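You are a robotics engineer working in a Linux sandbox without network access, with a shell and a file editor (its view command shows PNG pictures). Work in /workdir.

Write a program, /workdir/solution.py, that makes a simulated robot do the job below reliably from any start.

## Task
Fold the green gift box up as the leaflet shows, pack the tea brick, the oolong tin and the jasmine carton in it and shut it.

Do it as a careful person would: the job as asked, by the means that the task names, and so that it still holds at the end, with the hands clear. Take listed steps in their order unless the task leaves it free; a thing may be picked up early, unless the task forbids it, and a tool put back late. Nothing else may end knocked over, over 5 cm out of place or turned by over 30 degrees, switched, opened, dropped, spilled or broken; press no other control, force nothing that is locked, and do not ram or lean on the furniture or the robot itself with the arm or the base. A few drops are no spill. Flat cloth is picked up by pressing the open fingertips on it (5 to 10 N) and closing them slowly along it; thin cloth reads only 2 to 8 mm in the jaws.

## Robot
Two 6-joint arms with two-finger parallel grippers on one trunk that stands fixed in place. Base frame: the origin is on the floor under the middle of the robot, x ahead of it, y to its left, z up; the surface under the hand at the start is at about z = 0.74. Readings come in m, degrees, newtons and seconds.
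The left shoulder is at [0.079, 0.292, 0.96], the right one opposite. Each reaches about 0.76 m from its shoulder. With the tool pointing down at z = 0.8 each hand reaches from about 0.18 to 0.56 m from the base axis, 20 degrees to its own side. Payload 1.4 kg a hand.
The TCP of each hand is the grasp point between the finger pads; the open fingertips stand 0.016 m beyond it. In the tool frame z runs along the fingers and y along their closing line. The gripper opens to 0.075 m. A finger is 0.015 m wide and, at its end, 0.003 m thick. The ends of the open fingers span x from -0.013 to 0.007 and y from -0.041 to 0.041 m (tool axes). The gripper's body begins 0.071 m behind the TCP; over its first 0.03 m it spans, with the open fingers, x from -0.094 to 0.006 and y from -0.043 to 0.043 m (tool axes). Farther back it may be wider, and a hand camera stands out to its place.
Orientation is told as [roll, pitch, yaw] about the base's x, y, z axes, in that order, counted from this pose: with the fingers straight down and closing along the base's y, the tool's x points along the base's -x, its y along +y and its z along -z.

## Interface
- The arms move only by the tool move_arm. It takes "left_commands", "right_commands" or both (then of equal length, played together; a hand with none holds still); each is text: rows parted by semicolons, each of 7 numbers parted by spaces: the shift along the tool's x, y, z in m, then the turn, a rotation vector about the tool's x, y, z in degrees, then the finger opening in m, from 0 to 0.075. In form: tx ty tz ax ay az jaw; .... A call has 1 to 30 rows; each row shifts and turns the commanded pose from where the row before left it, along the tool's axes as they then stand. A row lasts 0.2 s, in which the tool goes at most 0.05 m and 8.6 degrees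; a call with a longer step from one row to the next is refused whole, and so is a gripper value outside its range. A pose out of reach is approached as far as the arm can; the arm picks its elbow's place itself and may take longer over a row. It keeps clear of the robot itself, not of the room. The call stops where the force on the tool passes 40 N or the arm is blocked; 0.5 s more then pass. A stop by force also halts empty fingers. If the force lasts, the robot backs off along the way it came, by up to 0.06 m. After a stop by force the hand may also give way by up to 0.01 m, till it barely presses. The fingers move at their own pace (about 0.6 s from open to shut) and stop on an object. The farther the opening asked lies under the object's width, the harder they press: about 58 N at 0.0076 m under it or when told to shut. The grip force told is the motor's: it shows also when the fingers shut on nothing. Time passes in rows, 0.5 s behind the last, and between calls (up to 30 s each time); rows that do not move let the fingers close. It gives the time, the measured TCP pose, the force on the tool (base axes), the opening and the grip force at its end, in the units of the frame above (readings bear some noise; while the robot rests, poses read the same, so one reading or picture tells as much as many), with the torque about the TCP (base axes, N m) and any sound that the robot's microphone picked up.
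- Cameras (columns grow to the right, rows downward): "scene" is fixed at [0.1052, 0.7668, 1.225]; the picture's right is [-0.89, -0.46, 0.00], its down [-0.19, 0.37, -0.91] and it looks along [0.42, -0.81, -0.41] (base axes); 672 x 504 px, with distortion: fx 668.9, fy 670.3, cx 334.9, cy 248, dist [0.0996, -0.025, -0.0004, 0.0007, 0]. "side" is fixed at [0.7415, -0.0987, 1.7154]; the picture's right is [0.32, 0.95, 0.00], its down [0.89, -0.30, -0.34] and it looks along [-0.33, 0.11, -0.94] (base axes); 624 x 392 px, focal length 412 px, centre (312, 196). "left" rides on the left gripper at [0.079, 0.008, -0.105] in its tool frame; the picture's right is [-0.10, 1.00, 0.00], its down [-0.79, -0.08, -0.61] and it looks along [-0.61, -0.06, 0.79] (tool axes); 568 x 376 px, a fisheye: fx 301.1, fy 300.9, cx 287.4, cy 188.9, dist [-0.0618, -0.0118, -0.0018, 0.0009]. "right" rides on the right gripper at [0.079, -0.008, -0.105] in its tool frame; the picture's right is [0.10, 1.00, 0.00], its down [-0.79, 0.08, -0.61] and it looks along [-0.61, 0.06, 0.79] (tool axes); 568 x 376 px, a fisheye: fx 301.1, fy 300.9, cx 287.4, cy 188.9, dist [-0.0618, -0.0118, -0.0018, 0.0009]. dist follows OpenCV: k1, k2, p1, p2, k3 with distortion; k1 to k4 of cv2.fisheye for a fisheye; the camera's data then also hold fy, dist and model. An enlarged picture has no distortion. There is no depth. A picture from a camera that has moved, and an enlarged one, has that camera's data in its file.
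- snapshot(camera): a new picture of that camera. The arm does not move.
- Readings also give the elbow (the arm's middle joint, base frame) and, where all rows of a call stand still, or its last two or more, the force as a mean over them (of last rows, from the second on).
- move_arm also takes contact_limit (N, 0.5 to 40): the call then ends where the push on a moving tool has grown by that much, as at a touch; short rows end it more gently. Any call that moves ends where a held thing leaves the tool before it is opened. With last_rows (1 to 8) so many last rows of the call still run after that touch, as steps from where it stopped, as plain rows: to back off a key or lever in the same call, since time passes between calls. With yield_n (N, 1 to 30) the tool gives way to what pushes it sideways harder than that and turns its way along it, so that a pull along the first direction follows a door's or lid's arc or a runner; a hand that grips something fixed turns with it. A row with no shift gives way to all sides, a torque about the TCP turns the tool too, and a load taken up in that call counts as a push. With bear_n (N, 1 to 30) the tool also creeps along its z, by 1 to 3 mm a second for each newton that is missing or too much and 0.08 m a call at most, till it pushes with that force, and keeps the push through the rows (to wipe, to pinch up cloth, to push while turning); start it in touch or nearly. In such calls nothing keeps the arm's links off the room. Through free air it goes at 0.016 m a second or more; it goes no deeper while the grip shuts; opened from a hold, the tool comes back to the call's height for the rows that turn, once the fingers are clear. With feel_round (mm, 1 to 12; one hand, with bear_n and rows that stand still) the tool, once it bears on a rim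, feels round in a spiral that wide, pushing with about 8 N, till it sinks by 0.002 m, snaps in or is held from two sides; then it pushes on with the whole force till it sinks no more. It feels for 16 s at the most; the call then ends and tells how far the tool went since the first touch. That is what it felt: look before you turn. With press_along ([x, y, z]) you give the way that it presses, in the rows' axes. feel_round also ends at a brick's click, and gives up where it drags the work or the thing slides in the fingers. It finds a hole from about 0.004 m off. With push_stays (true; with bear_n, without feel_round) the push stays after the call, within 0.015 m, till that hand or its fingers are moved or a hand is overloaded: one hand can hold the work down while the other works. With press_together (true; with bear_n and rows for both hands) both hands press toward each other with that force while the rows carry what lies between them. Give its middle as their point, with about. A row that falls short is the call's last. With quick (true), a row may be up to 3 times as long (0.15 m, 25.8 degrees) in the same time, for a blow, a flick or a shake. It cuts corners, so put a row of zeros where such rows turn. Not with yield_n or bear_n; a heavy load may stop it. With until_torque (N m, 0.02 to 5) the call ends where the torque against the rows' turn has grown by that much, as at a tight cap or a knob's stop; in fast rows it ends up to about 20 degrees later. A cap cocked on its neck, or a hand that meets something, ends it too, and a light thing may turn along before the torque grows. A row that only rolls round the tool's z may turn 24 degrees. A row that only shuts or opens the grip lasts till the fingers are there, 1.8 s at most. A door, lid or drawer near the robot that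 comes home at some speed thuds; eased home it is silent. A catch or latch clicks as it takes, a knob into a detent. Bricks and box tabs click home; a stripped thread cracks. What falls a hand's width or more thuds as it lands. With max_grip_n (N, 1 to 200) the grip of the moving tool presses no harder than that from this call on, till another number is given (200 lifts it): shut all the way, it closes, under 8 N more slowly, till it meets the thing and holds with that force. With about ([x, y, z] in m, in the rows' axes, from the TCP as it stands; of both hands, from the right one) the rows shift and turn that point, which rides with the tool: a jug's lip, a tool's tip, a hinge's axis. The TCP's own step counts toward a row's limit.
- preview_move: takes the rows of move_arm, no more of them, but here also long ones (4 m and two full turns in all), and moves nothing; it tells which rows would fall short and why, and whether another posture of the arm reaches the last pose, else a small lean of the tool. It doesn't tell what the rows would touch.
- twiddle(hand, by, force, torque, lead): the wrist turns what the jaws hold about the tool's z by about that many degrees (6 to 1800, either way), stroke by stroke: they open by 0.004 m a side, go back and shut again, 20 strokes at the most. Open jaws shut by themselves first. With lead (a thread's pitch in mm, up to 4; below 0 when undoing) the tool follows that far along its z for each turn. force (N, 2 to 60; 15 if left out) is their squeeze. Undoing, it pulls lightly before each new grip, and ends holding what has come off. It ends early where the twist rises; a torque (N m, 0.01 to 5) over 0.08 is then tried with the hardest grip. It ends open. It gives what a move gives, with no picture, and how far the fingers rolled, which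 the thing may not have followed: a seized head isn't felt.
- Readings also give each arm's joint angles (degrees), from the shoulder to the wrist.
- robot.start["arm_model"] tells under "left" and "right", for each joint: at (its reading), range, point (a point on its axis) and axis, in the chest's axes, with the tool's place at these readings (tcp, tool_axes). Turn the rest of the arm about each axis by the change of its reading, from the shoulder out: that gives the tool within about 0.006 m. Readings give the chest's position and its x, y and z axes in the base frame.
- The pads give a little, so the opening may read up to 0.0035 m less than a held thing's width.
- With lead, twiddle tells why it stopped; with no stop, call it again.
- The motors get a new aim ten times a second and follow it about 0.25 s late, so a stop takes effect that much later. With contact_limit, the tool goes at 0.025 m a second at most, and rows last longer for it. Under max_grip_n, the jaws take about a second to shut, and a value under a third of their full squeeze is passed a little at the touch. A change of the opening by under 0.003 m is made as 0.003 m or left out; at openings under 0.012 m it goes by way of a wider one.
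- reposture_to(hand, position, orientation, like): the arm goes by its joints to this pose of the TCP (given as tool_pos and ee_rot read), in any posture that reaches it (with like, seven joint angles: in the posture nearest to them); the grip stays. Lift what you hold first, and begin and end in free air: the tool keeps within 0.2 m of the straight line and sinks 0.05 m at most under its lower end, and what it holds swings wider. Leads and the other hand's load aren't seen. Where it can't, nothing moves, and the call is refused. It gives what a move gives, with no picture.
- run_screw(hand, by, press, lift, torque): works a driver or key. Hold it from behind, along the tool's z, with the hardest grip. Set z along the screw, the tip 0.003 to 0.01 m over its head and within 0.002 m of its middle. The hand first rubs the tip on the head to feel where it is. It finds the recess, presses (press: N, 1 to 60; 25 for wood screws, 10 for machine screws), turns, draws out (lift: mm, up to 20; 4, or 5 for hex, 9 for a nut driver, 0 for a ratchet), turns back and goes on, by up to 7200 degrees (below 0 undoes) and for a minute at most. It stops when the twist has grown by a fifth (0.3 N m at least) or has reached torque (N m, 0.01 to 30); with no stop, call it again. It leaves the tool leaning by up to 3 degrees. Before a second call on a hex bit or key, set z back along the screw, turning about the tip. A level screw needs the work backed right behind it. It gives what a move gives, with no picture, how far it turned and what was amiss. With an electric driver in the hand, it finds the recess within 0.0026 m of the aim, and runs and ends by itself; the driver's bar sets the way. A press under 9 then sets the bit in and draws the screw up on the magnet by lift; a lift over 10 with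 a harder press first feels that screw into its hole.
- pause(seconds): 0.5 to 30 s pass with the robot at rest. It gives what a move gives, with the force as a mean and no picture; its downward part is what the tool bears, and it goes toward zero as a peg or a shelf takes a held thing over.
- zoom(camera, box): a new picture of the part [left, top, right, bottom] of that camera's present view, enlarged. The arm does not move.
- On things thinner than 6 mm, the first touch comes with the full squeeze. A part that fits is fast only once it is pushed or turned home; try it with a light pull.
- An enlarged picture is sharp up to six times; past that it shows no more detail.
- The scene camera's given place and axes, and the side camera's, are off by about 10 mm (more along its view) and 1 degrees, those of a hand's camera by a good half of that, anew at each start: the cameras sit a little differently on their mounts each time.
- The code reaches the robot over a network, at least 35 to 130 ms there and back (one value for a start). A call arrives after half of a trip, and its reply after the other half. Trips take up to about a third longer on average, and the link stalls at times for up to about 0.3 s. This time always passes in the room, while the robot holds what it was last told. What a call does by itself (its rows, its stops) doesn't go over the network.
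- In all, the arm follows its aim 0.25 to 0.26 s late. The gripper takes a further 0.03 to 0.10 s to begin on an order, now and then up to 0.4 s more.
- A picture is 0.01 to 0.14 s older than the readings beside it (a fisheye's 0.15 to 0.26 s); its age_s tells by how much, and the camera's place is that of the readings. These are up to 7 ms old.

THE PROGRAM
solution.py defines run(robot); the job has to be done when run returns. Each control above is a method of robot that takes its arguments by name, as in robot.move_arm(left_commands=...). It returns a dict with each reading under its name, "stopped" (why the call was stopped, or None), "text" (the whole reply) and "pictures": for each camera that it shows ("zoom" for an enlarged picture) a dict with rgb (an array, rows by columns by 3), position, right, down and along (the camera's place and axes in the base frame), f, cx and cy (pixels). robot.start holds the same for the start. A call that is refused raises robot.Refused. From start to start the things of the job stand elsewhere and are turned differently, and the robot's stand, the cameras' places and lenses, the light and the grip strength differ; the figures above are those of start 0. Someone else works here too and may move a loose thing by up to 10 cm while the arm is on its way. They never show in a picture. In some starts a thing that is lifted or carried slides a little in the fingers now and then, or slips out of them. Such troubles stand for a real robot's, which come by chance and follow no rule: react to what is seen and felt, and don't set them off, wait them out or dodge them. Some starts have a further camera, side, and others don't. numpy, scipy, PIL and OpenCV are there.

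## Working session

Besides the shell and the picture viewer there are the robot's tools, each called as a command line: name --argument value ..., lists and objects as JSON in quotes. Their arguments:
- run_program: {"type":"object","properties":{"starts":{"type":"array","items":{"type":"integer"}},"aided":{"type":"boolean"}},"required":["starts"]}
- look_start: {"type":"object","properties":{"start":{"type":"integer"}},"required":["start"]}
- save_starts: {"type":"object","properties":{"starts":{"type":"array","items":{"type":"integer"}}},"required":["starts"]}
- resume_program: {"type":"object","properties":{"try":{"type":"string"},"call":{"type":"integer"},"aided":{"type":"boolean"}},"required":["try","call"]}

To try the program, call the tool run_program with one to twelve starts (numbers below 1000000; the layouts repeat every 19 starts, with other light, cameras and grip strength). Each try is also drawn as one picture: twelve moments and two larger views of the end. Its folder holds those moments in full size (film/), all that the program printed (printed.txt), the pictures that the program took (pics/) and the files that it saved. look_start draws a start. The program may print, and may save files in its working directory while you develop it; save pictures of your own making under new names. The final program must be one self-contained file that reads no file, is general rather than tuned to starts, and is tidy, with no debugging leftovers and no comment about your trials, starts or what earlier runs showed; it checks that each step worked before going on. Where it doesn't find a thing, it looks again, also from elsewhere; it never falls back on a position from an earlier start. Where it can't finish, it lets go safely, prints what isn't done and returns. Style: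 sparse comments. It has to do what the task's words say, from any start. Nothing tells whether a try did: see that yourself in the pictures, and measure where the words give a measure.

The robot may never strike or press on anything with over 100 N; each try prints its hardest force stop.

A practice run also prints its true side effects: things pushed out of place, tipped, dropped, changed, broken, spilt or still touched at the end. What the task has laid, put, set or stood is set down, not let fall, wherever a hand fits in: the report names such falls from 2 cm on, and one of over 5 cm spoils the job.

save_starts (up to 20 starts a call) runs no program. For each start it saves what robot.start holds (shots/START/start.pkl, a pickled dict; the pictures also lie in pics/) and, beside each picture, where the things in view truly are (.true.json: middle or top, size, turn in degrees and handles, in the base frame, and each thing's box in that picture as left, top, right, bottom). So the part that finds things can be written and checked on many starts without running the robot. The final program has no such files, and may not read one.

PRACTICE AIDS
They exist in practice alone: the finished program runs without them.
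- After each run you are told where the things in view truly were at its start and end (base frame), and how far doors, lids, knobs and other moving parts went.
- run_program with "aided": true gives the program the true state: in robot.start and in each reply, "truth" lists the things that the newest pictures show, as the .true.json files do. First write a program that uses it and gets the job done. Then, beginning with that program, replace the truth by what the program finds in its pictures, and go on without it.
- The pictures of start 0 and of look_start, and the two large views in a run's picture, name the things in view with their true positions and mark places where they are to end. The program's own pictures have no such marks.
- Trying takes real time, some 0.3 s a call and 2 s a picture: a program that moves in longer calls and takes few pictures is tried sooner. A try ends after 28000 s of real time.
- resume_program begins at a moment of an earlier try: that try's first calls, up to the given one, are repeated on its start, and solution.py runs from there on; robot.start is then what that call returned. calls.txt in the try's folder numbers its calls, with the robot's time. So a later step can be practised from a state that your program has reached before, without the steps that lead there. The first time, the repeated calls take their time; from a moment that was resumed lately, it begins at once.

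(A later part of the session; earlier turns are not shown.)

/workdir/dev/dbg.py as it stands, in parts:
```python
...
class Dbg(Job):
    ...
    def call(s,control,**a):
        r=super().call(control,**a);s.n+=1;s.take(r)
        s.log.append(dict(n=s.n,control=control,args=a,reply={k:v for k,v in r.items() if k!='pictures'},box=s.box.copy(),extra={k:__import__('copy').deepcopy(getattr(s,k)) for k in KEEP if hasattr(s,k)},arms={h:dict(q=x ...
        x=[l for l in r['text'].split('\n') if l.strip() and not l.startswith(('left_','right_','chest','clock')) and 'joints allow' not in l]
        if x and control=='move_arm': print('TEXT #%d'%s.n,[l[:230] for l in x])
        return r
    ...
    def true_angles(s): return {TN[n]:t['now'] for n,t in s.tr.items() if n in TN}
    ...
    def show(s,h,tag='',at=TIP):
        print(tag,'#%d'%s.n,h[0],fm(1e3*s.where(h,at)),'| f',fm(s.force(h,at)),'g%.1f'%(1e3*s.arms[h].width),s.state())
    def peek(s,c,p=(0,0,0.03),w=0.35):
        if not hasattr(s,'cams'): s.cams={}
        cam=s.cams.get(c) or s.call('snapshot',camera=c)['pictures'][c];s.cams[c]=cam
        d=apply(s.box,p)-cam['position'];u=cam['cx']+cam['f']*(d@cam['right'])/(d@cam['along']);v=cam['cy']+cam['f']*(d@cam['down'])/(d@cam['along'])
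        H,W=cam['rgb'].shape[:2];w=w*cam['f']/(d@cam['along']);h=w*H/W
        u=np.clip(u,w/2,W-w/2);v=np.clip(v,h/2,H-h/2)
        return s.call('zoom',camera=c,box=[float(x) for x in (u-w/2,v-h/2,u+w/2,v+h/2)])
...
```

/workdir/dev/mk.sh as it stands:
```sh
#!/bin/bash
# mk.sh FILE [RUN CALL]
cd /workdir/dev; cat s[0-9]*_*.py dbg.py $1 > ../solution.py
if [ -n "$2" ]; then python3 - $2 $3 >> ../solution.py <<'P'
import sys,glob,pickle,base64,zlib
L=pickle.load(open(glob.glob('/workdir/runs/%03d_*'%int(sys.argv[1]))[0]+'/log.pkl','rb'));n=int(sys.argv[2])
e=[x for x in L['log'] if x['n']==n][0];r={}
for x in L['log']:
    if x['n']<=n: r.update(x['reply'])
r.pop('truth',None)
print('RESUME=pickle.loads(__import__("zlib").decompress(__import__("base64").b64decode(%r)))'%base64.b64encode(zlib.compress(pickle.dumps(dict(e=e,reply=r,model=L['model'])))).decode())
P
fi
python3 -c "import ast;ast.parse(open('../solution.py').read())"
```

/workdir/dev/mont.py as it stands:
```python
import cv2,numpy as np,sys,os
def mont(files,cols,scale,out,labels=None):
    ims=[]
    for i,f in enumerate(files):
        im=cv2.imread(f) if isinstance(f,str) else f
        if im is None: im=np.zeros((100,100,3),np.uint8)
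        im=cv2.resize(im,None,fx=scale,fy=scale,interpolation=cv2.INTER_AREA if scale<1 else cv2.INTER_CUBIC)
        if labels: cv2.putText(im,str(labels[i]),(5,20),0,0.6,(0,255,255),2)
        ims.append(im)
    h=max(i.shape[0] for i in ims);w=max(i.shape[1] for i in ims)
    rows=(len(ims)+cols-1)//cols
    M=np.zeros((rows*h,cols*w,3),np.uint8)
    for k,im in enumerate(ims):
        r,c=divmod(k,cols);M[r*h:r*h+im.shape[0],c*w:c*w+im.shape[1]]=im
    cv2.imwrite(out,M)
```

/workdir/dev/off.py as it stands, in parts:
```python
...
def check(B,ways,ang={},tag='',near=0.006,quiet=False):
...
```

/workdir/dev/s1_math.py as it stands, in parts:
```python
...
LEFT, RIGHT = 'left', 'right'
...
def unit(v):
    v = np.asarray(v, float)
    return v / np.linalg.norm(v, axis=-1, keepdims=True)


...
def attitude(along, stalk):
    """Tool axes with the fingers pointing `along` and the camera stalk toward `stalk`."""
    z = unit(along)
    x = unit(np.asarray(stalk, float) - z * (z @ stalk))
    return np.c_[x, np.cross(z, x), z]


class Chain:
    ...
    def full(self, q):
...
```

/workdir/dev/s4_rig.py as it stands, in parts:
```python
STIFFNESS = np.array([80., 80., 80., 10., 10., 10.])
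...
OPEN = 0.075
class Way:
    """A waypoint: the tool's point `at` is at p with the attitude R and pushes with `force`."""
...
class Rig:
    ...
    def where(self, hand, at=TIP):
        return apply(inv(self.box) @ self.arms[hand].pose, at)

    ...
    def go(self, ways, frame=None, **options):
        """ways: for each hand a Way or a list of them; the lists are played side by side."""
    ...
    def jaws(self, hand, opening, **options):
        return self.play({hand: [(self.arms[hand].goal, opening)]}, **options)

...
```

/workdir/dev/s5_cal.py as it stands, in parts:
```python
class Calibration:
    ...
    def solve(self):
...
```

```bash
cd /workdir/dev
cat > x5.py <<'E'
exec_=None
def lean(d,t,stalk):
    t=np.radians(t);return attitude(np.sin(t)*unit(d)-np.cos(t)*Z,stalk)
X0=.03
def g(a,r=0.040,jaw=None,f=0,tilt=None):
    t=np.radians(a);e=np.array([0,-np.cos(t),np.sin(t)])
    return Way(lean(Y,90-(tilt or a),X),np.array([X0,-0.054,0.0015])+r*e,[0,0,-f],jaw,(0,0,0))
def main(b):
    b.call('snapshot',camera='scene')
    b.jaws(LEFT,OPEN,hold=2);b.show(LEFT,'open')
    b.go({LEFT:[Way(lean(-Y,25,X),(X0,-.08,.03)),Way(lean(-Y,20,X),(X0,-.09,.09))]});b.show(LEFT,'out')
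    a0=b.true_angles()['front']
    b.go({LEFT:[g(45,.12,.05),g(a0,.08,tilt=45),g(a0,tilt=45)]});b.show(LEFT,'at')
    b.go({LEFT:g(a0+8,tilt=45,jaw=0,f=3)},hold=3,max_grip_n=40);b.show(LEFT,'grip')
    for a1 in (45,60,75,90,100,110,120,'wait',70,50,110):
        w=a1=='wait';a1=120 if w else a1
        if a1!=45:
            a0=b.true_angles()['front']
            b.go({LEFT:g(a0,tilt=max(a0,45))},step=0.01);b.go({LEFT:g(a0,jaw=0,tilt=max(a0,45))},hold=3)
            b.go({LEFT:[g(a,f=3,tilt=max(a,45)) for a in np.linspace(a0,a1,5)[1:]]},step=0.01)
        else: b.go({LEFT:g(45,f=3)})
        a=b.arms[LEFT];J=a.chain.full(a.q)[1];wr=np.linalg.solve(J.T,STIFFNESS*(a.goal-a.q));R=b.box[:3,:3].T
        tq=R@wr[3:]+np.cross(b.where(LEFT,(0,0,0))-(X0,-.054,0),R@wr[:3])
        b.show(LEFT,'%d M%.2f'%(a1,tq[0]),(0,0,0))
        if w: b.call('pause',seconds=30);b.show(LEFT,'held')
        b.go({LEFT:g(a1,jaw=0.06)},hold=3);b.show(LEFT,'  free')
    b.peek('scene')
    b.call('pause',seconds=30);b.show(LEFT)
E
./mk.sh x5.py 19 91; cat ../runs/019_start1/calls.txt | tail -3
```

```text
89 176.0 s move_arm
90 177.1 s move_arm
91 179.2 s move_arm
```

resume_program --try "019_start1" --call 91 --aided true

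```text
start 1: the program ran to its end; ended at 241 s after 29 calls; force stops 2, the hardest at 40 N; side effects: none; picture: runs/020_start1/film.png
truly, at the start (base frame, m): green gift box middle [0.416, -0.169, 0.741], turned 175.0 degrees; tea brick middle [0.422, 0.198, 0.75], turned -94.0 degrees; green gift box inside top [0.415, -0.173, 0.743], turned 175.0 degrees; oolong tin middle [0.396, 0.279, 0.751], turned -149.0 degrees; jasmine carton middle [0.462, -0.5, 0.751], turned 97.0 degrees; green gift box right back ear middle [0.296, -0.241, 0.741], turned to 0.0 degrees (shut 90.0, open 0.0); green gift box right outer wall middle [0.294, -0.159, 0.741], turned to -0.0 degrees (shut 90.0, open 0.0); green gift box back wall middle [0.409, -0.252, 0.741], turned to -0.0 degrees (shut 90.0, open 0.0); green gift box right lid wing middle [0.299, -0.325, 0.741], turned to 0.0 degrees (shut 90.0, open 0.0); green gift box right wall top middle [0.261, -0.156, 0.741], turned to 0.0 degrees (shut 90.0, open 0.0); green gift box right inner wall middle [0.23, -0.153, 0.741], turned to 0.0 degrees (shut 90.0, open 0.0); green gift box lid middle [0.402, -0.333, 0.741], turned to -0.0 degrees (shut 90.0, open 0.0); green gift box right front ear middle [0.309, -0.078, 0.741], turned to -0.0 degrees (shut 90.0, open 0.0); green gift box front wall middle [0.423, -0.087, 0.741], turned to 0.0 degrees (shut 90.0, open 0.0); green gift box tuck flap middle [0.395, -0.41, 0.741], turned to -0.0 degrees (shut 90.0, open 0.0); green gift box left back ear middle [0.522, -0.26, 0.741], turned to 0.0 degrees (shut 90.0, open 0.0)
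truly, at the end (base frame, m): green gift box middle [0.378, -0.044, 0.742], turned -178.0 degrees; tea brick middle [0.422, 0.198, 0.75], turned -94.0 degrees; green gift box inside top [0.378, -0.048, 0.743], turned -178.0 degrees; oolong tin middle [0.396, 0.279, 0.751], turned -149.0 degrees; jasmine carton middle [0.462, -0.5, 0.751], turned 97.0 degrees; green gift box front wall middle [0.376, 0.038, 0.746], turned to 9.7 degrees (shut 90.0, open 0.0); green gift box right front ear middle [0.262, 0.034, 0.746], turned to 0.0 degrees (shut 90.0, open 0.0); green gift box left front ear middle [0.489, 0.04, 0.746], turned to 0.2 degrees (shut 90.0, open 0.0); green gift box right outer wall middle [0.255, -0.048, 0.742], turned to 0.0 degrees (shut 90.0, open 0.0); green gift box right wall top middle [0.223, -0.048, 0.742], turned to -0.0 degrees (shut 90.0, open 0.0); green gift box left outer wall middle [0.5, -0.041, 0.742], turned to 0.0 degrees (shut 90.0, open 0.0); green gift box right inner wall middle [0.191, -0.049, 0.742], turned to -0.0 degrees (shut 90.0, open 0.0); green gift box back wall middle [0.38, -0.127, 0.742], turned to -0.0 degrees (shut 90.0, open 0.0); green gift box left wall top middle [0.533, -0.04, 0.742], turned to -0.0 degrees (shut 90.0, open 0.0); green gift box right back ear middle [0.267, -0.129, 0.742], turned to 0.1 degrees (shut 90.0, open 0.0); green gift box left inner wall middle [0.564, -0.039, 0.742], turned to -0.0 degrees (shut 90.0, open 0.0)
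truly, parts that move: green gift box right back ear turns from 90 (shut) to 0 (open) degrees: 0 at the start, 0 to 0.1 on the way, 0.1 at the end; green gift box right outer wall turns from 90 (shut) to 0 (open) degrees: -0 at the start, -0 to 0.9 on the way, 0 at the end; green gift box back wall turns from 90 (shut) to 0 (open) degrees: -0 at the start, -0.1 to 0.1 on the way, -0 at the end; green gift box right lid wing turns from 90 (shut) to 0 (open) degrees: 0 at the start, 0 to 0.2 on the way, 0.2 at the end; green gift box right wall top turns from 90 (shut) to 0 (open) degrees: 0 at the start, 0 to 0 on the way, -0 at the end; green gift box right inner wall turns from 90 (shut) to 0 (open) degrees: 0 at the start, 0 to 0 on the way, -0 at the end; green gift box lid turns from 90 (shut) to 0 (open) degrees: -0 at the start, -0 to -0 on the way, 0 at the end; green gift box right front ear turns from 90 (shut) to 0 (open) degrees: -0 at the start, -0 to -0 on the way, 0 at the end
the hardest at 40 N', 'stopped in row 2 (left hand): the force on the tool passed its limit at 40 N (the readings are from after the stop); the commanded pose is now the measured one']
grip #96 l 22.7 -113.7 12.4 | f 0.0 0.0 0.0 g44.8 BOX -1 -4 1 y1 t0 front=8
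TEXT #97 ['stops so far: 2, the hardest at 40 N']
45 M0.05 #97 l 34.3 -87.0 20.1 | f 0.1 -0.7 0.6 g26.2 BOX 1 15 1 y3 t0 front=9
TEXT #98 ['stops so far: 2, the hardest at 40 N']
  free #98 l 31.0 -68.9 18.8 | f 0.1 -1.3 0.8 g60.0 BOX 1 18 1 y3 t0 front=9
TEXT #99 ['stops so far: 2, the hardest at 40 N']
TEXT #100 ['stops so far: 2, the hardest at 40 N']
TEXT #101 ['stops so far: 2, the hardest at 40 N']
60 M-0.67 #101 l 32.9 -74.7 31.5 | f -0.1 -1.9 -0.7 g4.9 BOX 7 29 1 y1 t0 front=25
TEXT #102 ['stops so far: 2, the hardest at 40 N']
  free #102 l 33.2 -64.6 19.9 | f -0.3 -1.5 1.6 g60.0 BOX 7 32 1 y1 t0 front=10
TEXT #103 ['stops so far: 2, the hardest at 40 N']
TEXT #104 ['stops so far: 2, the hardest at 40 N']
TEXT #105 ['stops so far: 2, the hardest at 40 N']
75 M-0.58 #105 l 32.4 -69.3 34.8 | f 0.3 0.2 -0.7 g0.0 BOX 7 32 1 y1 t0 front=10
TEXT #106 ['stops so far: 2, the hardest at 40 N']
  free #106 l 31.6 -61.3 21.8 | f -0.0 -0.3 1.4 g60.0 BOX 7 32 1 y1 t0 front=10
TEXT #107 ['stops so far: 2, the hardest at 40 N']
TEXT #108 ['stops so far: 2, the hardest at 40 N']
TEXT #109 ['stops so far: 2, the hardest at 40 N']
90 M-0.08 #109 l 30.8 -55.6 35.7 | f 0.1 0.0 -0.4 g0.0 BOX 7 34 1 y2 t0 front=10
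TEXT #110 ['stops so far: 2, the hardest at 40 N']
  free #110 l 31.0 -54.4 21.8 | f -0.1 0.0 1.6 g60.4 BOX 7 34 1 y2 t0 front=10
TEXT #111 ['stops so far: 2, the hardest at 40 N']
TEXT #112 ['stops so far: 2, the hardest at 40 N']
TEXT #113 ['stops so far: 2, the hardest at 40 N']
100 M-1.29 #113 l 29.6 -46.6 34.3 | f 0.2 -0.3 -0.2 g0.0 BOX 7 34 1 y2 t0 front=10
TEXT #114 ['stops so far: 2, the hardest at 40 N']
  free #114 l 31.0 -49.7 22.1 | f -0.0 0.1 1.2 g60.0 BOX 7 34 1 y2 t0 front=10
TEXT #115 ['stops so far: 2, the hardest at 40 N']
TEXT #116 ['stops so far: 2, the hardest at 40 N']
TEXT #117 ['stops so far: 2, the hardest at 40 N']
110 M-2.86 #117 l 29.7 -37.7 31.0 | f 0.2 -0.3 0.0 g0.0 BOX 7 34 1 y2 t0 front=10
TEXT #118 ['stops so far: 2, the hardest at 40 N']
  free #118 l 30.3 -44.9 22.9 | f 0.0 -0.0 0.4 g59.7 BOX 7 34 1 y2 t0 front=10
TEXT #119 ['stops so far: 2, the hardest at 40 N']
TEXT #120 ['stops so far: 2, the hardest at 40 N']
GIVEUP the left hand cannot reach a pose that it needs
```

```bash
cd /workdir; ls; ls dev runs; wc -l dev/*.py
```

```text
dev
pics
runs
shots
solution.py
start0
view
dev:
box.py
cal1.py
cal2.py
cal3.py
cal_6.pkl
cal_7.pkl
cals.py
cam.py
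dbg.py
dv.py
e1.py
e10.py
e11.py
e12.py
e2.py
e3.py
e4.py
e5.py
e6.py
e7.py
e8.py
e9.py
flat.py
geo.py
kin.py
lib0.py
lib1.py
mk.sh
mont.py
off.py
old
rect.py
s1_math.py
s2_box.py
s3_flat.py
s4_rig.py
s5_cal.py
s6_job.py
stiff.py
t1.py
t2.py
t3.py
t4.py
v.py
x1.py
x2.py
x3.py
x4.py
x5.py

runs:
002_start0
003_start0
004_start8
005_start8
006_start9
007_start8
008_start8
009_start8
010_start8
011_start8
012_start8
013_start8
014_start8
015_start8
016_start8
017_start1
018_start1
019_start1
020_start1
   48 dev/box.py
   17 dev/cal1.py
   37 dev/cal2.py
   13 dev/cal3.py
    3 dev/cals.py
   28 dev/cam.py
   53 dev/dbg.py
   20 dev/dv.py
   25 dev/e1.py
   31 dev/e10.py
   36 dev/e11.py
    8 dev/e12.py
   21 dev/e2.py
   23 dev/e3.py
   21 dev/e4.py
   19 dev/e5.py
   23 dev/e6.py
   19 dev/e7.py
   20 dev/e8.py
   20 dev/e9.py
   28 dev/flat.py
   20 dev/geo.py
   40 dev/kin.py
   85 dev/lib0.py
   94 dev/lib1.py
   15 dev/mont.py
   76 dev/off.py
   12 dev/rect.py
  163 dev/s1_math.py
   77 dev/s2_box.py
   59 dev/s3_flat.py
  126 dev/s4_rig.py
   48 dev/s5_cal.py
   87 dev/s6_job.py
   21 dev/stiff.py
   11 dev/t1.py
   12 dev/t2.py
   14 dev/t3.py
    5 dev/t4.py
   10 dev/v.py
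   11 dev/x1.py
   13 dev/x2.py
   21 dev/x3.py
   21 dev/x4.py
   28 dev/x5.py
 1582 total
```

```bash
cd /workdir/dev; cat s1_math.py s2_box.py s4_rig.py
```

```text
"""Folds the green gift box from its flat blank, packs the three teas and shuts the lid."""
import cv2
import numpy as np
from scipy.optimize import least_squares
from scipy.spatial.transform import Rotation

X, Y, Z = np.eye(3)
LEFT, RIGHT = 'left', 'right'
DOWN = np.diag([-1., 1., -1.])
TABLE = 0.74


class GiveUp(Exception):
    pass


def unit(v):
    v = np.asarray(v, float)
    return v / np.linalg.norm(v, axis=-1, keepdims=True)


def spin(axis, rad):
    k = np.array([[0, -axis[2], axis[1]], [axis[2], 0, -axis[0]], [-axis[1], axis[0], 0]])
    return np.eye(3) + np.sin(rad) * k + (1 - np.cos(rad)) * k @ k


def rot(axis, deg):
    return spin(unit(axis), np.radians(deg))


def rotvec(R):
    return Rotation.from_matrix(R).as_rotvec()


def pose(R=np.eye(3), p=(0, 0, 0)):
    M = np.eye(4)
    M[:3, :3], M[:3, 3] = R, p
    return M


def inv(M):
    return pose(M[:3, :3].T, -M[:3, :3].T @ M[:3, 3])


def twist(v):
    angle = np.linalg.norm(v[3:])
    return pose(spin(v[3:] / angle, angle) if angle > 0 else np.eye(3), v[:3])


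def untwist(M):
    return np.r_[M[:3, 3], rotvec(M[:3, :3])]


def apply(M, p):
    return np.asarray(p, float) @ M[:3, :3].T + M[:3, 3]


def flat_pose(x, y, yaw, z=TABLE):
    return pose(rot(Z, yaw), (x, y, z))


def yaw_of(M):
    return np.degrees(np.arctan2(M[1, 0], M[0, 0]))


def wrap(deg):
    return (deg + 180) % 360 - 180


def attitude(along, stalk):
    """Tool axes with the fingers pointing `along` and the camera stalk toward `stalk`."""
    z = unit(along)
    x = unit(np.asarray(stalk, float) - z * (z @ stalk))
    return np.c_[x, np.cross(z, x), z]


class Chain:
    """Kinematics of one arm, as its joints read."""
    MOVING = [0, 1, 3, 4, 5, 6]

    def __init__(self, model, chest):
        k = self.MOVING
        self.rest = np.radians(np.array(model['at'])[k])
        self.limits = np.radians(np.array(model['range'])[k])
        self.points = np.array(model['point'])[k] + chest
        self.axes = unit(np.array(model['axis'])[k])
        self.tool = pose(Rotation.from_matrix(np.array(model['tool_axes']).T).as_matrix(), model['tcp'] + chest)

    def full(self, q):
        R, p, points, axes = np.eye(3), np.zeros(3), [], []
        for point, axis, angle in zip(self.points, self.axes, q - self.rest):
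            points.append(R @ point + p)
            axes.append(R @ axis)
            turn = spin(axis, angle)
            p, R = p + R @ (point - turn @ point), R @ turn
        M, points, axes = pose(R, p) @ self.tool, np.array(points), np.array(axes)
        return M, np.r_[np.cross(axes, M[:3, 3] - points).T, axes.T], points

    def fk(self, q):
        return self.full(q)[0]

    def ik(self, M, q):
        for _ in range(60):
            F, J, _ = self.full(q)
            err = np.r_[M[:3, 3] - F[:3, 3], 0.2 * rotvec(M[:3, :3] @ F[:3, :3].T)]
            if np.linalg.norm(err) < 1e-5:
                break
            J[3:] *= 0.2
            step = np.linalg.solve(J.T @ J + 1e-5 * np.eye(6), J.T @ err)
            q = np.clip(q + step * min(1, 0.4 / np.abs(step).max()), *self.limits.T)
        return q, np.linalg.norm(err)


class Picture:
    """An image with its lens model and the camera's pose in the base frame."""

    def __init__(self, data):
        self.rgb = data['rgb']
        self.h, self.w = self.rgb.shape[:2]
        axes = np.c_[data['right'], data['down'], data['along']]
        self.pose = pose(Rotation.from_matrix(axes).as_matrix(), data['position'])
        self.f = np.array([data['f'], data.get('fy', data['f'])])
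        self.c = np.array([data['cx'], data['cy']], float)
        self.k = np.array(data.get('dist', [0] * 5), float)
        self.fisheye = data.get('model') == 'fisheye'

    def pixels(self, P):
        k = self.k
        if self.fisheye:
            r = np.hypot(P[..., 0], P[..., 1]) + 1e-12
            t = np.minimum(np.arctan2(r, P[..., 2]), 1.5)
            xy = P[..., :2] * (t * np.polyval([*k[3::-1], 1], t * t) / r)[..., None]
        else:
            xy = P[..., :2] / np.maximum(P[..., 2:], 1e-3)
            x, y = xy[..., 0], xy[..., 1]
            r2 = np.minimum(x * x + y * y, 1.)
            skew = np.stack([2 * k[2] * x * y + k[3] * (r2 + 2 * x * x), k[2] * (r2 + 2 * y * y) + 2 * k[3] * x * y], -1)
            xy = xy * np.polyval([k[4], k[1], k[0], 1], r2)[..., None] + skew
        return xy * self.f + self.c

    def project(self, P, camera=None):
        camera = self.pose if camera is None else camera
        return self.pixels((np.asarray(P, float) - camera[:3, 3]) @ camera[:3, :3])

    def rays(self, uv):
        d = (np.asarray(uv, float) - self.c) / self.f
        if self.fisheye:
            r = np.linalg.norm(d, axis=-1) + 1e-12
            t = r
            for _ in range(12):
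                t = r / np.polyval([*self.k[3::-1], 1], np.minimum(t, 1.4) ** 2)
            return np.concatenate([d * (np.sin(t) / r)[..., None], np.cos(t)[..., None]], -1)
        v = np.concatenate([d, np.ones_like(d[..., :1])], -1)
        for _ in range(6):
            v[..., :2] += d - (self.pixels(v) - self.c) / self.f
        return unit(v)


def sample(image, uv, outside=np.nan):
    uv = np.clip(uv, -1e4, 1e4).astype(np.float32) - 0.5
    return cv2.remap(image, uv[..., 0], uv[..., 1], cv2.INTER_LINEAR, borderValue=(outside,) * 4)


# Box frame: origin on the table under the middle of the base, x to the right, y toward the lid.
HALF = 0.0015


def card_panels():
    """name: (parent, point on the crease, crease axis, outline on the flat blank)."""
    def across_x(half):
        return half + [(-x, y) for x, y in half[::-1]]

    def across_y(half):
        return half + [(x, -y) for x, y in half[::-1]]

    front = [(90, -54), (90, -111.5), (10.7, -111.5), (9.3, -106.2), (5.3, -102.2), (0.1, -100.8)]
    tuck = [(77, 216.2), (77, 247), (75.5, 254.7), (71.1, 261.1), (64.7, 265.5), (57, 267)]
    ear = [(90, 57.3), (135.5, 57.3), (139.2, 61), (139.2, 93.5), (114.2, 107.8), (90, 109.3)]
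    wing = [(82, 113.9), (90.4, 115.3), (97.8, 118.8), (105.5, 124.5), (114, 133.7), (122.2, 144.6),
            (130.3, 158.4), (130.3, 192), (82, 208.5)]
    cut = {'base': (None, (0, 0), X, across_x([(93, -54), (93, 54)])),
           'front': ('base', (0, -54), -X, across_x(front)),
           'back': ('base', (0, 54), X, across_x([(90, 54), (90, 112)])),
           'lid': ('back', (0, 112), X, across_x([(82, 112), (82, 216.2)])),
           'tuck': ('lid', (0, 216.2), X, across_x(tuck))}
    sides = {'front ear': ('front', 90, [(x, -y) for x, y in ear]),
             'back ear': ('back', 90, ear),
             'outer': ('base', 93, across_y([(93, 54), (98, 55), (151.3, 55)])),
             'top': ('outer', 151.3, across_y([(151.3, 51.2), (158, 50.9)])),
             'inner': ('top', 158, across_y([(158, 50.9), (213, 48.2)])),
             'wing': ('lid', 82, wing)}
    for name, (parent, crease, outline) in sides.items():
        for side in (-1, 1):
            cut[name, side] = (parent if parent in cut else (parent, side), (side * crease, 0), -side * Y,
                               [(side * x, y) for x, y in outline])
    panels = {}
    for name, (parent, crease, axis, outline) in cut.items():
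        outline = np.array(outline, np.float32) / 1000
        if cv2.contourArea(outline, True) < 0:
            outline = outline[::-1].copy()
        panels[name] = (parent, np.r_[np.array(crease) / 1000, HALF], axis, outline)
    return panels


PANELS = card_panels()
NAMES = list(PANELS)
SLOTS = [np.array([(84, 16.7), (84, 39.5), (88.7, 39.5), (88.7, 16.7)])[::sx * sy] * (sx, sy) / 1000
         for sx in (1, -1) for sy in (1, -1)]
CENTROID = np.array([0, 0.055, 0])


def panel_frames(angles):
    """For each panel, what takes its points from the flat blank to the box frame."""
    frames = {'base': np.eye(4)}
    for name, (parent, crease, axis, _) in PANELS.items():
        if parent:
            R = rot(axis, angles.get(name, 0.))
            frames[name] = frames[parent] @ pose(R, crease - R @ crease)
    return frames


def edge_samples(step=0.003):
    """Points along all outlines: their panel, the panel across the edge (-1 if cut), place, direction."""
    rows = []
    for i, name in enumerate(NAMES):
        for loop in [PANELS[name][3]] + (SLOTS if name == 'base' else []):
            for a, b in zip(loop, np.roll(loop, -1, 0)):
                count, d = int(round(np.linalg.norm(b - a) / step)), unit(b - a)
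                for p in a + np.outer(np.arange(count) + 0.5, b - a) / max(count, 1):
                    beyond = float(p[0] + d[1] * 5e-4), float(p[1] - d[0] * 5e-4)
                    across = [j for j, other in enumerate(NAMES)
                              if j != i and cv2.pointPolygonTest(PANELS[other][3], beyond, False) > 0]
                    rows.append((i, (across + [-1])[0], *p, HALF, *d, 0))
    rows = np.array(rows)
    return rows[:, 0].astype(int), rows[:, 1].astype(int), rows[:, 2:5], rows[:, 5:8]


EDGE_PANEL, EDGE_ACROSS, EDGE_POINT, EDGE_DIR = edge_samples()


STIFFNESS = np.array([80., 80., 80., 10., 10., 10.])
TIP = np.array([0, 0, 0.016])
OPEN = 0.075


class Way:
    """A waypoint: the tool's point `at` is at p with the attitude R and pushes with `force`."""

    def __init__(self, R, p, force=(0, 0, 0), jaw=None, at=TIP):
        self.at, self.force, self.jaw = np.asarray(at, float), np.asarray(force, float), jaw
        self.pose = pose(R, p - R @ self.at)


class Arm:
    def __init__(self, name, start):
        self.name, self.side = name, 1 if name == LEFT else -1
        self.chain = Chain(start['arm_model'][name], np.array(start['chest position']))
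        self.offset, self.mount = np.zeros(6), np.zeros(6)
        self.read(start)
        self.goal, self.target, self.jaw = self.q, self.q, self.width

    def read(self, reply):
        get = lambda key: np.array(reply[f'{self.name}_{key}'])
        R = Rotation.from_euler('xyz', get('ee_rot'), degrees=True).as_matrix() @ DOWN
        self.q = self.chain.ik(pose(R, get('tool_pos')), np.radians(get('joint angles')[Chain.MOVING]))[0]
        self.width = float(get('grip_width'))

    @property
    def pose(self):
        return self.chain.fk(self.q + self.offset)

    def solve(self, M, seed=None):
        """Joint readings for the true tool pose M, or None if it is out of reach."""
        q, miss = self.chain.ik(M, (self.target if seed is None else seed) + self.offset)
        return q - self.offset if miss < 1e-3 else None

    def lead(self, q, force, at):
        """How far the soft joints must be told beyond q to push with this force."""
        M, J, _ = self.chain.full(q)
        return J.T @ np.r_[force, np.cross(M[:3, :3] @ at, force)] / STIFFNESS

    def push(self, at=TIP):
        """The force with which the point `at` pushes, from how far the joints trail their command."""
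        M, J, _ = self.chain.full(self.q)
        J = J[:3] + np.cross(J[3:].T, M[:3, :3] @ at).T
        weight = 1 / np.array([.5, .5, .5, .08, .08, .08])
        return np.linalg.lstsq(J.T * weight[:, None], STIFFNESS * (self.goal - self.q) * weight, rcond=None)[0]


class Rig:
    """Moves both soft arms by their joints, in the frame of the box."""

    def __init__(self, robot):
        self.robot = robot
        self.arms = {name: Arm(name, robot.start) for name in (LEFT, RIGHT)}
        self.box = np.eye(4)
        self.heard = ''

    def call(self, control, **args):
        reply = getattr(self.robot, control)(**args)
        if 'left_tool_pos' in reply:
            for arm in self.arms.values():
                arm.read(reply)
        self.heard += reply['text']
        return reply

    def where(self, hand, at=TIP):
        return apply(inv(self.box) @ self.arms[hand].pose, at)

    def force(self, hand, at=TIP):
        return self.box[:3, :3].T @ self.arms[hand].push(at)

    def go(self, ways, frame=None, **options):
        """ways: for each hand a Way or a list of them; the lists are played side by side."""
        frame, paths = self.box if frame is None else frame, {}
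        for hand, way in ways.items():
            arm, paths[hand] = self.arms[hand], []
            q, jaw = arm.target, arm.jaw
            for w in way if isinstance(way, list) else [way]:
                q, jaw = arm.solve(frame @ w.pose, q), jaw if w.jaw is None else w.jaw
                if q is None:
                    raise GiveUp(f'the {hand} hand cannot reach a pose that it needs')
                paths[hand].append((q + arm.lead(q, frame[:3, :3] @ w.force, w.at), jaw))
            arm.target = q
        return self.play(paths, **options)

    def play(self, paths, step=0.03, turn=7., hold=0, **options):
        """Plays lists of (joints, jaw); tells whether the arms were told all of it."""
        rows = {hand: [(self.arms[hand].goal, self.arms[hand].jaw)] for hand in paths}
        for i in range(max(map(len, paths.values()))):
            ends, count = {hand: path[min(i, len(path) - 1)] for hand, path in paths.items()}, 1
            for hand, (q, _) in ends.items():
                along = [self.arms[hand].chain.fk(x) for x in np.linspace(rows[hand][-1][0], q, 7)]
                for a, b in zip(along, along[1:]):
                    d = untwist(inv(a) @ b) * 6
                    count = max(count, np.linalg.norm(d[:3]) / step, np.degrees(np.linalg.norm(d[3:])) / turn)
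            for hand, (q, jaw) in ends.items():
                rows[hand] += [(x, jaw) for x in np.linspace(rows[hand][-1][0], q, int(np.ceil(count)) + 1)[1:]]
        for hand in rows:
            rows[hand] += rows[hand][-1:] * hold
        for first in range(0, len(rows[hand]) - 1, 30):
            texts = {}
            for hand in rows:
                arm, part = self.arms[hand], rows[hand][first:first + 31]
                poses = [arm.chain.fk(q) for q, _ in part]
                steps = [untwist(inv(a) @ b) for a, b in zip(poses, poses[1:])]
                texts[hand + '_commands'] = ';'.join(' '.join(f'{v:.6f}' for v in (*d[:3], *np.degrees(d[3:]), jaw))
                                                     for d, (_, jaw) in zip(steps, part[1:]))
                arm.goal, arm.jaw = part[-1]
            reply = self.call('move_arm', **texts, **options)
            short = [hand for hand in rows if reply['stopped'] or f'{hand} hand out of reach' in reply['text']]
            for hand in short:
                self.arms[hand].goal = self.arms[hand].target = self.arms[hand].q
            if short:
                return False
        return True

    def jaws(self, hand, opening, **options):
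        return self.play({hand: [(self.arms[hand].goal, opening)]}, **options)

    def settle(self, *hands):
        """Takes up what friction has left between free hands and their targets."""
        arms = [self.arms[hand] for hand in hands]
        return self.play({a.name: [(a.goal + np.clip(a.target - a.q, -0.015, 0.015), a.jaw)] for a in arms})
```

```bash
cd /workdir/dev; cat s3_flat.py s5_cal.py s6_job.py
```

```text
def greenness(rgb):
    a = rgb.astype(np.float32)
    return (a[..., 1] - a[..., 0]) / (a[..., 1] + a[..., 0] + 12)


def find_blank(views):
    """Rough pose of the flat blank from (picture, camera pose) pairs, and how well it matches."""
    cell = 0.005
    xs, ys = np.arange(-0.1, 0.95, cell), np.arange(-0.65, 0.65, cell)
    grid = np.stack([*np.meshgrid(xs, ys, indexing='ij'), np.full((len(xs), len(ys)), TABLE)], -1)
    vote = np.zeros(grid.shape[:2], np.float32)
    for picture, camera in views:
        seen = np.nan_to_num(sample(greenness(picture.rgb), picture.project(grid, camera)))
        vote += np.clip(seen / 0.1, -1, 1)
    vote, best = np.clip(vote, -1, 1), (-1, None)
    for yaw in range(0, 360, 3):
        shape = np.zeros((117, 117), np.uint8)
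        for *_, outline in PANELS.values():
            corners = outline @ rot(Z, yaw)[:2, :2].T / cell + 58
            cv2.fillPoly(shape, [np.round(corners[:, ::-1]).astype(np.int32)], 1)
        rim = cv2.dilate(shape, np.ones((11, 11), np.uint8)) - shape
        template = (shape / shape.sum() - rim / rim.sum()).astype(np.float32) / 2
        _, score, _, (j, i) = cv2.minMaxLoc(cv2.matchTemplate(vote, template, cv2.TM_CCORR))
        if score > best[0]:
            best = score, flat_pose(xs[i + 58], ys[j + 58], yaw)
    return best[::-1]


def fit_flat(picture, camera, widths=(25, 16, 10, 6, 4, 3, 3)):
    """Refines the camera's pose in the box frame on the flat blank's outline: pose, information, inliers."""
    cut = EDGE_ACROSS < 0
    P, D = EDGE_POINT[cut] + HALF * Z, EDGE_DIR[cut]
    smooth = cv2.GaussianBlur(picture.rgb.astype(np.float32), (0, 0), 0.6)
    contrast, green, rows = smooth[..., 1] - smooth[..., 0], greenness(smooth), np.arange(len(P))
    for width in widths:
        uv = picture.project(P, camera)
        normal = unit(picture.project(P + D * 1e-3, camera) - uv + 1e-9) @ [[0, 1], [-1, 0]]
        normal *= np.sign(((picture.project(P + np.cross(D, Z) * 1e-3, camera) - uv) * normal).sum(1))[:, None]
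        steps = np.arange(-width - 2, width + 2.1, 0.5)
        line = uv[:, None] + normal[:, None] * steps[:, None]
        profile, hue, steps = np.nan_to_num(sample(contrast, line)), sample(green, line), steps[4:-4]
        drop = profile[:, 3:-5] - profile[:, 5:-3]
        score = np.where((hue[:, :-8] > 0.10) & (hue[:, 8:] < 0.06), drop, 0) * np.exp(-0.5 * (steps / width) ** 2)
        j = np.clip(score.argmax(1), 1, len(steps) - 2)
        a, b, c = drop[rows, j - 1], drop[rows, j], drop[rows, j + 1]
        found = score[rows, j] > 2
        if found.sum() < 20:
            return camera, None, 0
        err = (steps[j] + 0.5 * np.clip(0.5 * (a - c) / np.minimum(a - 2 * b + c, -1e-6), -1, 1))[found]
        J = np.array([((picture.project(P, camera @ twist(v)) - uv) * normal).sum(1) for v in np.eye(6) * 1e-5])
        J, x = J.T[found] / 1e-5, np.zeros(6)
        for _ in range(6):
            weight = 1 / (1 + ((err - J @ x) / (width / 5)) ** 2) ** 2
            info = J.T @ (J * weight[:, None])
            x = np.linalg.solve(info + np.diag([1e4] * 3 + [4e2] * 3) * width, J.T @ (weight * err))
        camera = camera @ twist(x)
    return camera, info, int((np.abs(err - J @ x) < 1.2).sum())


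class Calibration:
    """Joint offsets, camera mounts and the blank's poses, from the hand cameras' views of the flat blank."""
    SPREAD = np.r_[[0.05] * 6, 0.004, 0.004, 0.012, [0.008] * 3]

    def __init__(self, rig):
        self.rig, self.views, self.places, self.guesses = rig, [], [], []

    def moved(self, guess):
        self.places.append(np.r_[guess[:2, 3], np.radians(yaw_of(guess))])
        self.guesses.append(self.places[-1])
        self.rig.box = guess

    def add(self, hand, picture, camera, info):
        arm = self.rig.arms[hand]
        spread = np.linalg.inv(info + np.eye(6)) * 4 + np.diag([0.0006] * 3 + [0.002] * 3) ** 2
        whiten = np.linalg.cholesky(np.linalg.inv(spread)).T
        self.views.append((arm, arm.q, inv(arm.chain.fk(arm.q)) @ picture.pose, camera, whiten, len(self.places) - 1))
        self.solve()

    def solve(self):
        left, right = self.rig.arms[LEFT], self.rig.arms[RIGHT]

        def residuals(x):
            out = []
            for arm, q, mount, camera, whiten, place in self.views:
                own, (bx, by, yaw) = x[:12] if arm is left else x[12:24], x[25 + 3 * place:28 + 3 * place]
                seen = flat_pose(bx, by, np.degrees(yaw), x[24]) @ camera
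                out.append(whiten @ untwist(inv(seen) @ arm.chain.fk(q + own[:6]) @ mount @ twist(own[6:])))
            return np.concatenate(out)

        x = np.r_[left.offset, left.mount, right.offset, right.mount, self.rig.box[2, 3], np.ravel(self.places)]
        prior = np.r_[np.zeros(24), TABLE, np.ravel(self.guesses)]
        firm = np.r_[self.SPREAD, self.SPREAD, 0.0005, [0.05, 0.05, 0.1] * len(self.places)] ** -2
        for _ in range(2):
            r = residuals(x)
            J = np.array([residuals(x + d) - r for d in np.eye(len(x)) * 1e-6]).T / 1e-6
            weight = np.ones(len(r))
            for _ in range(8):
                step = -np.linalg.solve(J.T @ (J * weight[:, None]) + np.diag(firm), J.T @ (weight * r) + firm * (x - prior))
                self.misfit = ((r + J @ step).reshape(-1, 6) ** 2).mean(1)
                weight = np.repeat(1 / (1 + self.misfit / 4), 6)
            x = x + step
        left.offset, left.mount, right.offset, right.mount = x[:24].reshape(4, 6)
        self.places = list(x[25:].reshape(-1, 3))
        bx, by, yaw = self.places[-1]
        self.rig.box = flat_pose(bx, by, np.degrees(yaw), x[24])


class Job(Rig):
    def __init__(self, robot):
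        super().__init__(robot)
        self.calibration = Calibration(self)

    def shoot(self, camera):
        """A picture and the camera's best known pose in the base frame."""
        picture = Picture(self.call('snapshot', camera=camera)['pictures'][camera])
        if camera not in self.arms:
            return picture, picture.pose
        arm = self.arms[camera]
        return picture, arm.pose @ inv(arm.chain.fk(arm.q)) @ picture.pose @ twist(arm.mount)

    def park(self, *hands):
        return self.go({h: Way(DOWN, (0.27, 0.40 * self.arms[h].side, 0.98), jaw=OPEN) for h in hands}, np.eye(4))

    def view_flat(self, hand):
        picture, camera = self.shoot(hand)
        camera = inv(self.box) @ camera
        best = (None, None, 0)
        for nudge in ((0, 0), (.08, 0), (-.08, 0), (0, .08), (0, -.08)):
            fit = fit_flat(picture, fit_flat(picture, camera @ twist(np.r_[0, 0, 0, nudge, 0]))[0], (8, 5, 3, 3))
            best = max(best, fit, key=lambda f: f[2])
            if best[2] > 350:
                break
        if best[2] > 200:
            self.calibration.add(hand, picture, *best[:2])
        return best[2]

    def viewpoint(self, hand, target, yaw, lean, pitch, distance):
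        """The tool pose from which the hand's camera looks at the target."""
        side = self.arms[hand].side
        R = rot(X, -lean * side) @ rot(Y, pitch) @ rot(Z, -yaw * side) @ DOWN
        return Way(R, target - R @ (-0.61, 0, 0.79) * distance, at=(0.079, 0, -0.105))

    def calibrate(self, count):
        for hand, arm in self.arms.items():
            done = 0
            for view in VIEWPOINTS:
                for pull in (0, 0.06, 0.12):
                    way = self.viewpoint(hand, apply(self.box, CENTROID) + pull * arm.side * Y, *view)
                    if arm.solve(way.pose) is not None and way.pose[0, 3] > 0.2:
                        done += self.go({hand: way}, np.eye(4), step=0.04, turn=8, hold=1) and self.view_flat(hand) > 200
                        break
                if done == count:
                    break
            self.park(hand)

    def finger(self, hand, p, force=(0, 0, 0), lean=25):
        """Shut fingers that point down at p (base frame), leaning to their own side."""
        return Way(attitude((0.15, -self.arms[hand].side * np.tan(np.radians(lean)), -1), -X), p, force, jaw=0)

    def slide_blank(self, goal):
        """One stroke of two fingertips that takes the flat blank toward the goal."""
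        start, turn = self.box, wrap(yaw_of(goal) - yaw_of(self.box))
        share = 1 / np.ceil(abs(turn) / 46 + 1e-6)
        first, last = apply(start, CENTROID), apply(goal, CENTROID)
        track = [pose(rot(Z, yaw_of(start) + turn * u), first + (last - first) * u) @ pose(p=-CENTROID)
                 for u in np.linspace(0, share, 6)]
        spots = np.array([apply(M, SPOTS) for M in track])
        off = np.abs(spots[..., 0] - 0.39).max(0)
        apart = (spots[:, :, None, 1] - spots[:, None, :, 1]).min(0)
        pair = np.unravel_index(np.argmax(np.minimum(apart, 0.24) - 0.2 * apart - 1.2 * np.maximum(off[:, None], off)), apart.shape)
        down, drag = {}, {}
        for hand, k in zip((LEFT, RIGHT), pair):
            line = spots[:, k]
            down[hand] = [self.finger(hand, line[0] + 0.06 * Z), self.finger(hand, line[0] + 0.012 * Z)]
            drag[hand] = [self.finger(hand, line[0], -5 * Z)]
            drag[hand] += [self.finger(hand, b, unit(b - a) * 2.5 - 5 * Z) for a, b in zip(line, line[1:])]
        world = np.eye(4)
        self.go(down, world)
        self.go({hand: ways[0] for hand, ways in drag.items()}, world, step=0.01)
        before = np.array([apply(arm.pose, TIP) for arm in self.arms.values()])
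        self.go(drag, world, step=0.012)
        after = np.array([apply(arm.pose, TIP) for arm in self.arms.values()])
        self.go({hand: [self.finger(hand, p + 0.002 * Z), self.finger(hand, p + 0.06 * Z)]
                 for hand, p in zip(self.arms, after)}, world, step=0.015)
        a, b = before[1] - before[0], after[1] - after[0]
        R = rot(Z, np.degrees(np.arctan2(b[1], b[0]) - np.arctan2(a[1], a[0])))
        self.calibration.moved(pose(R, (after.mean(0) - R @ before.mean(0)) * (1, 1, 0)) @ start)


SPOTS = np.array([(x, y, 0.003) for x, y in [(0, -.08), (0, 0), (0, .08), (0, .16), (0, .2), (0, .24)]]
                 + [(s * x, y, 0.003) for s in (-1, 1) for x, y in
                    [(.06, -.08), (.06, 0), (.06, .08), (.06, .14), (.06, .19), (.05, .24), (.12, -.025), (.12, .025), (.18, -.02), (.18, .02)]])
VIEWPOINTS = [(20, 35, -5, .27), (60, 15, 0, .24), (125, 0, -15, .27), (80, -15, 0, .25), (40, -10, 20, .26),
              (-25, 0, 15, .28), (0, 10, 15, .24), (110, 15, -30, .33), (60, 30, -20, .3), (45, 25, -20, .35)]
```

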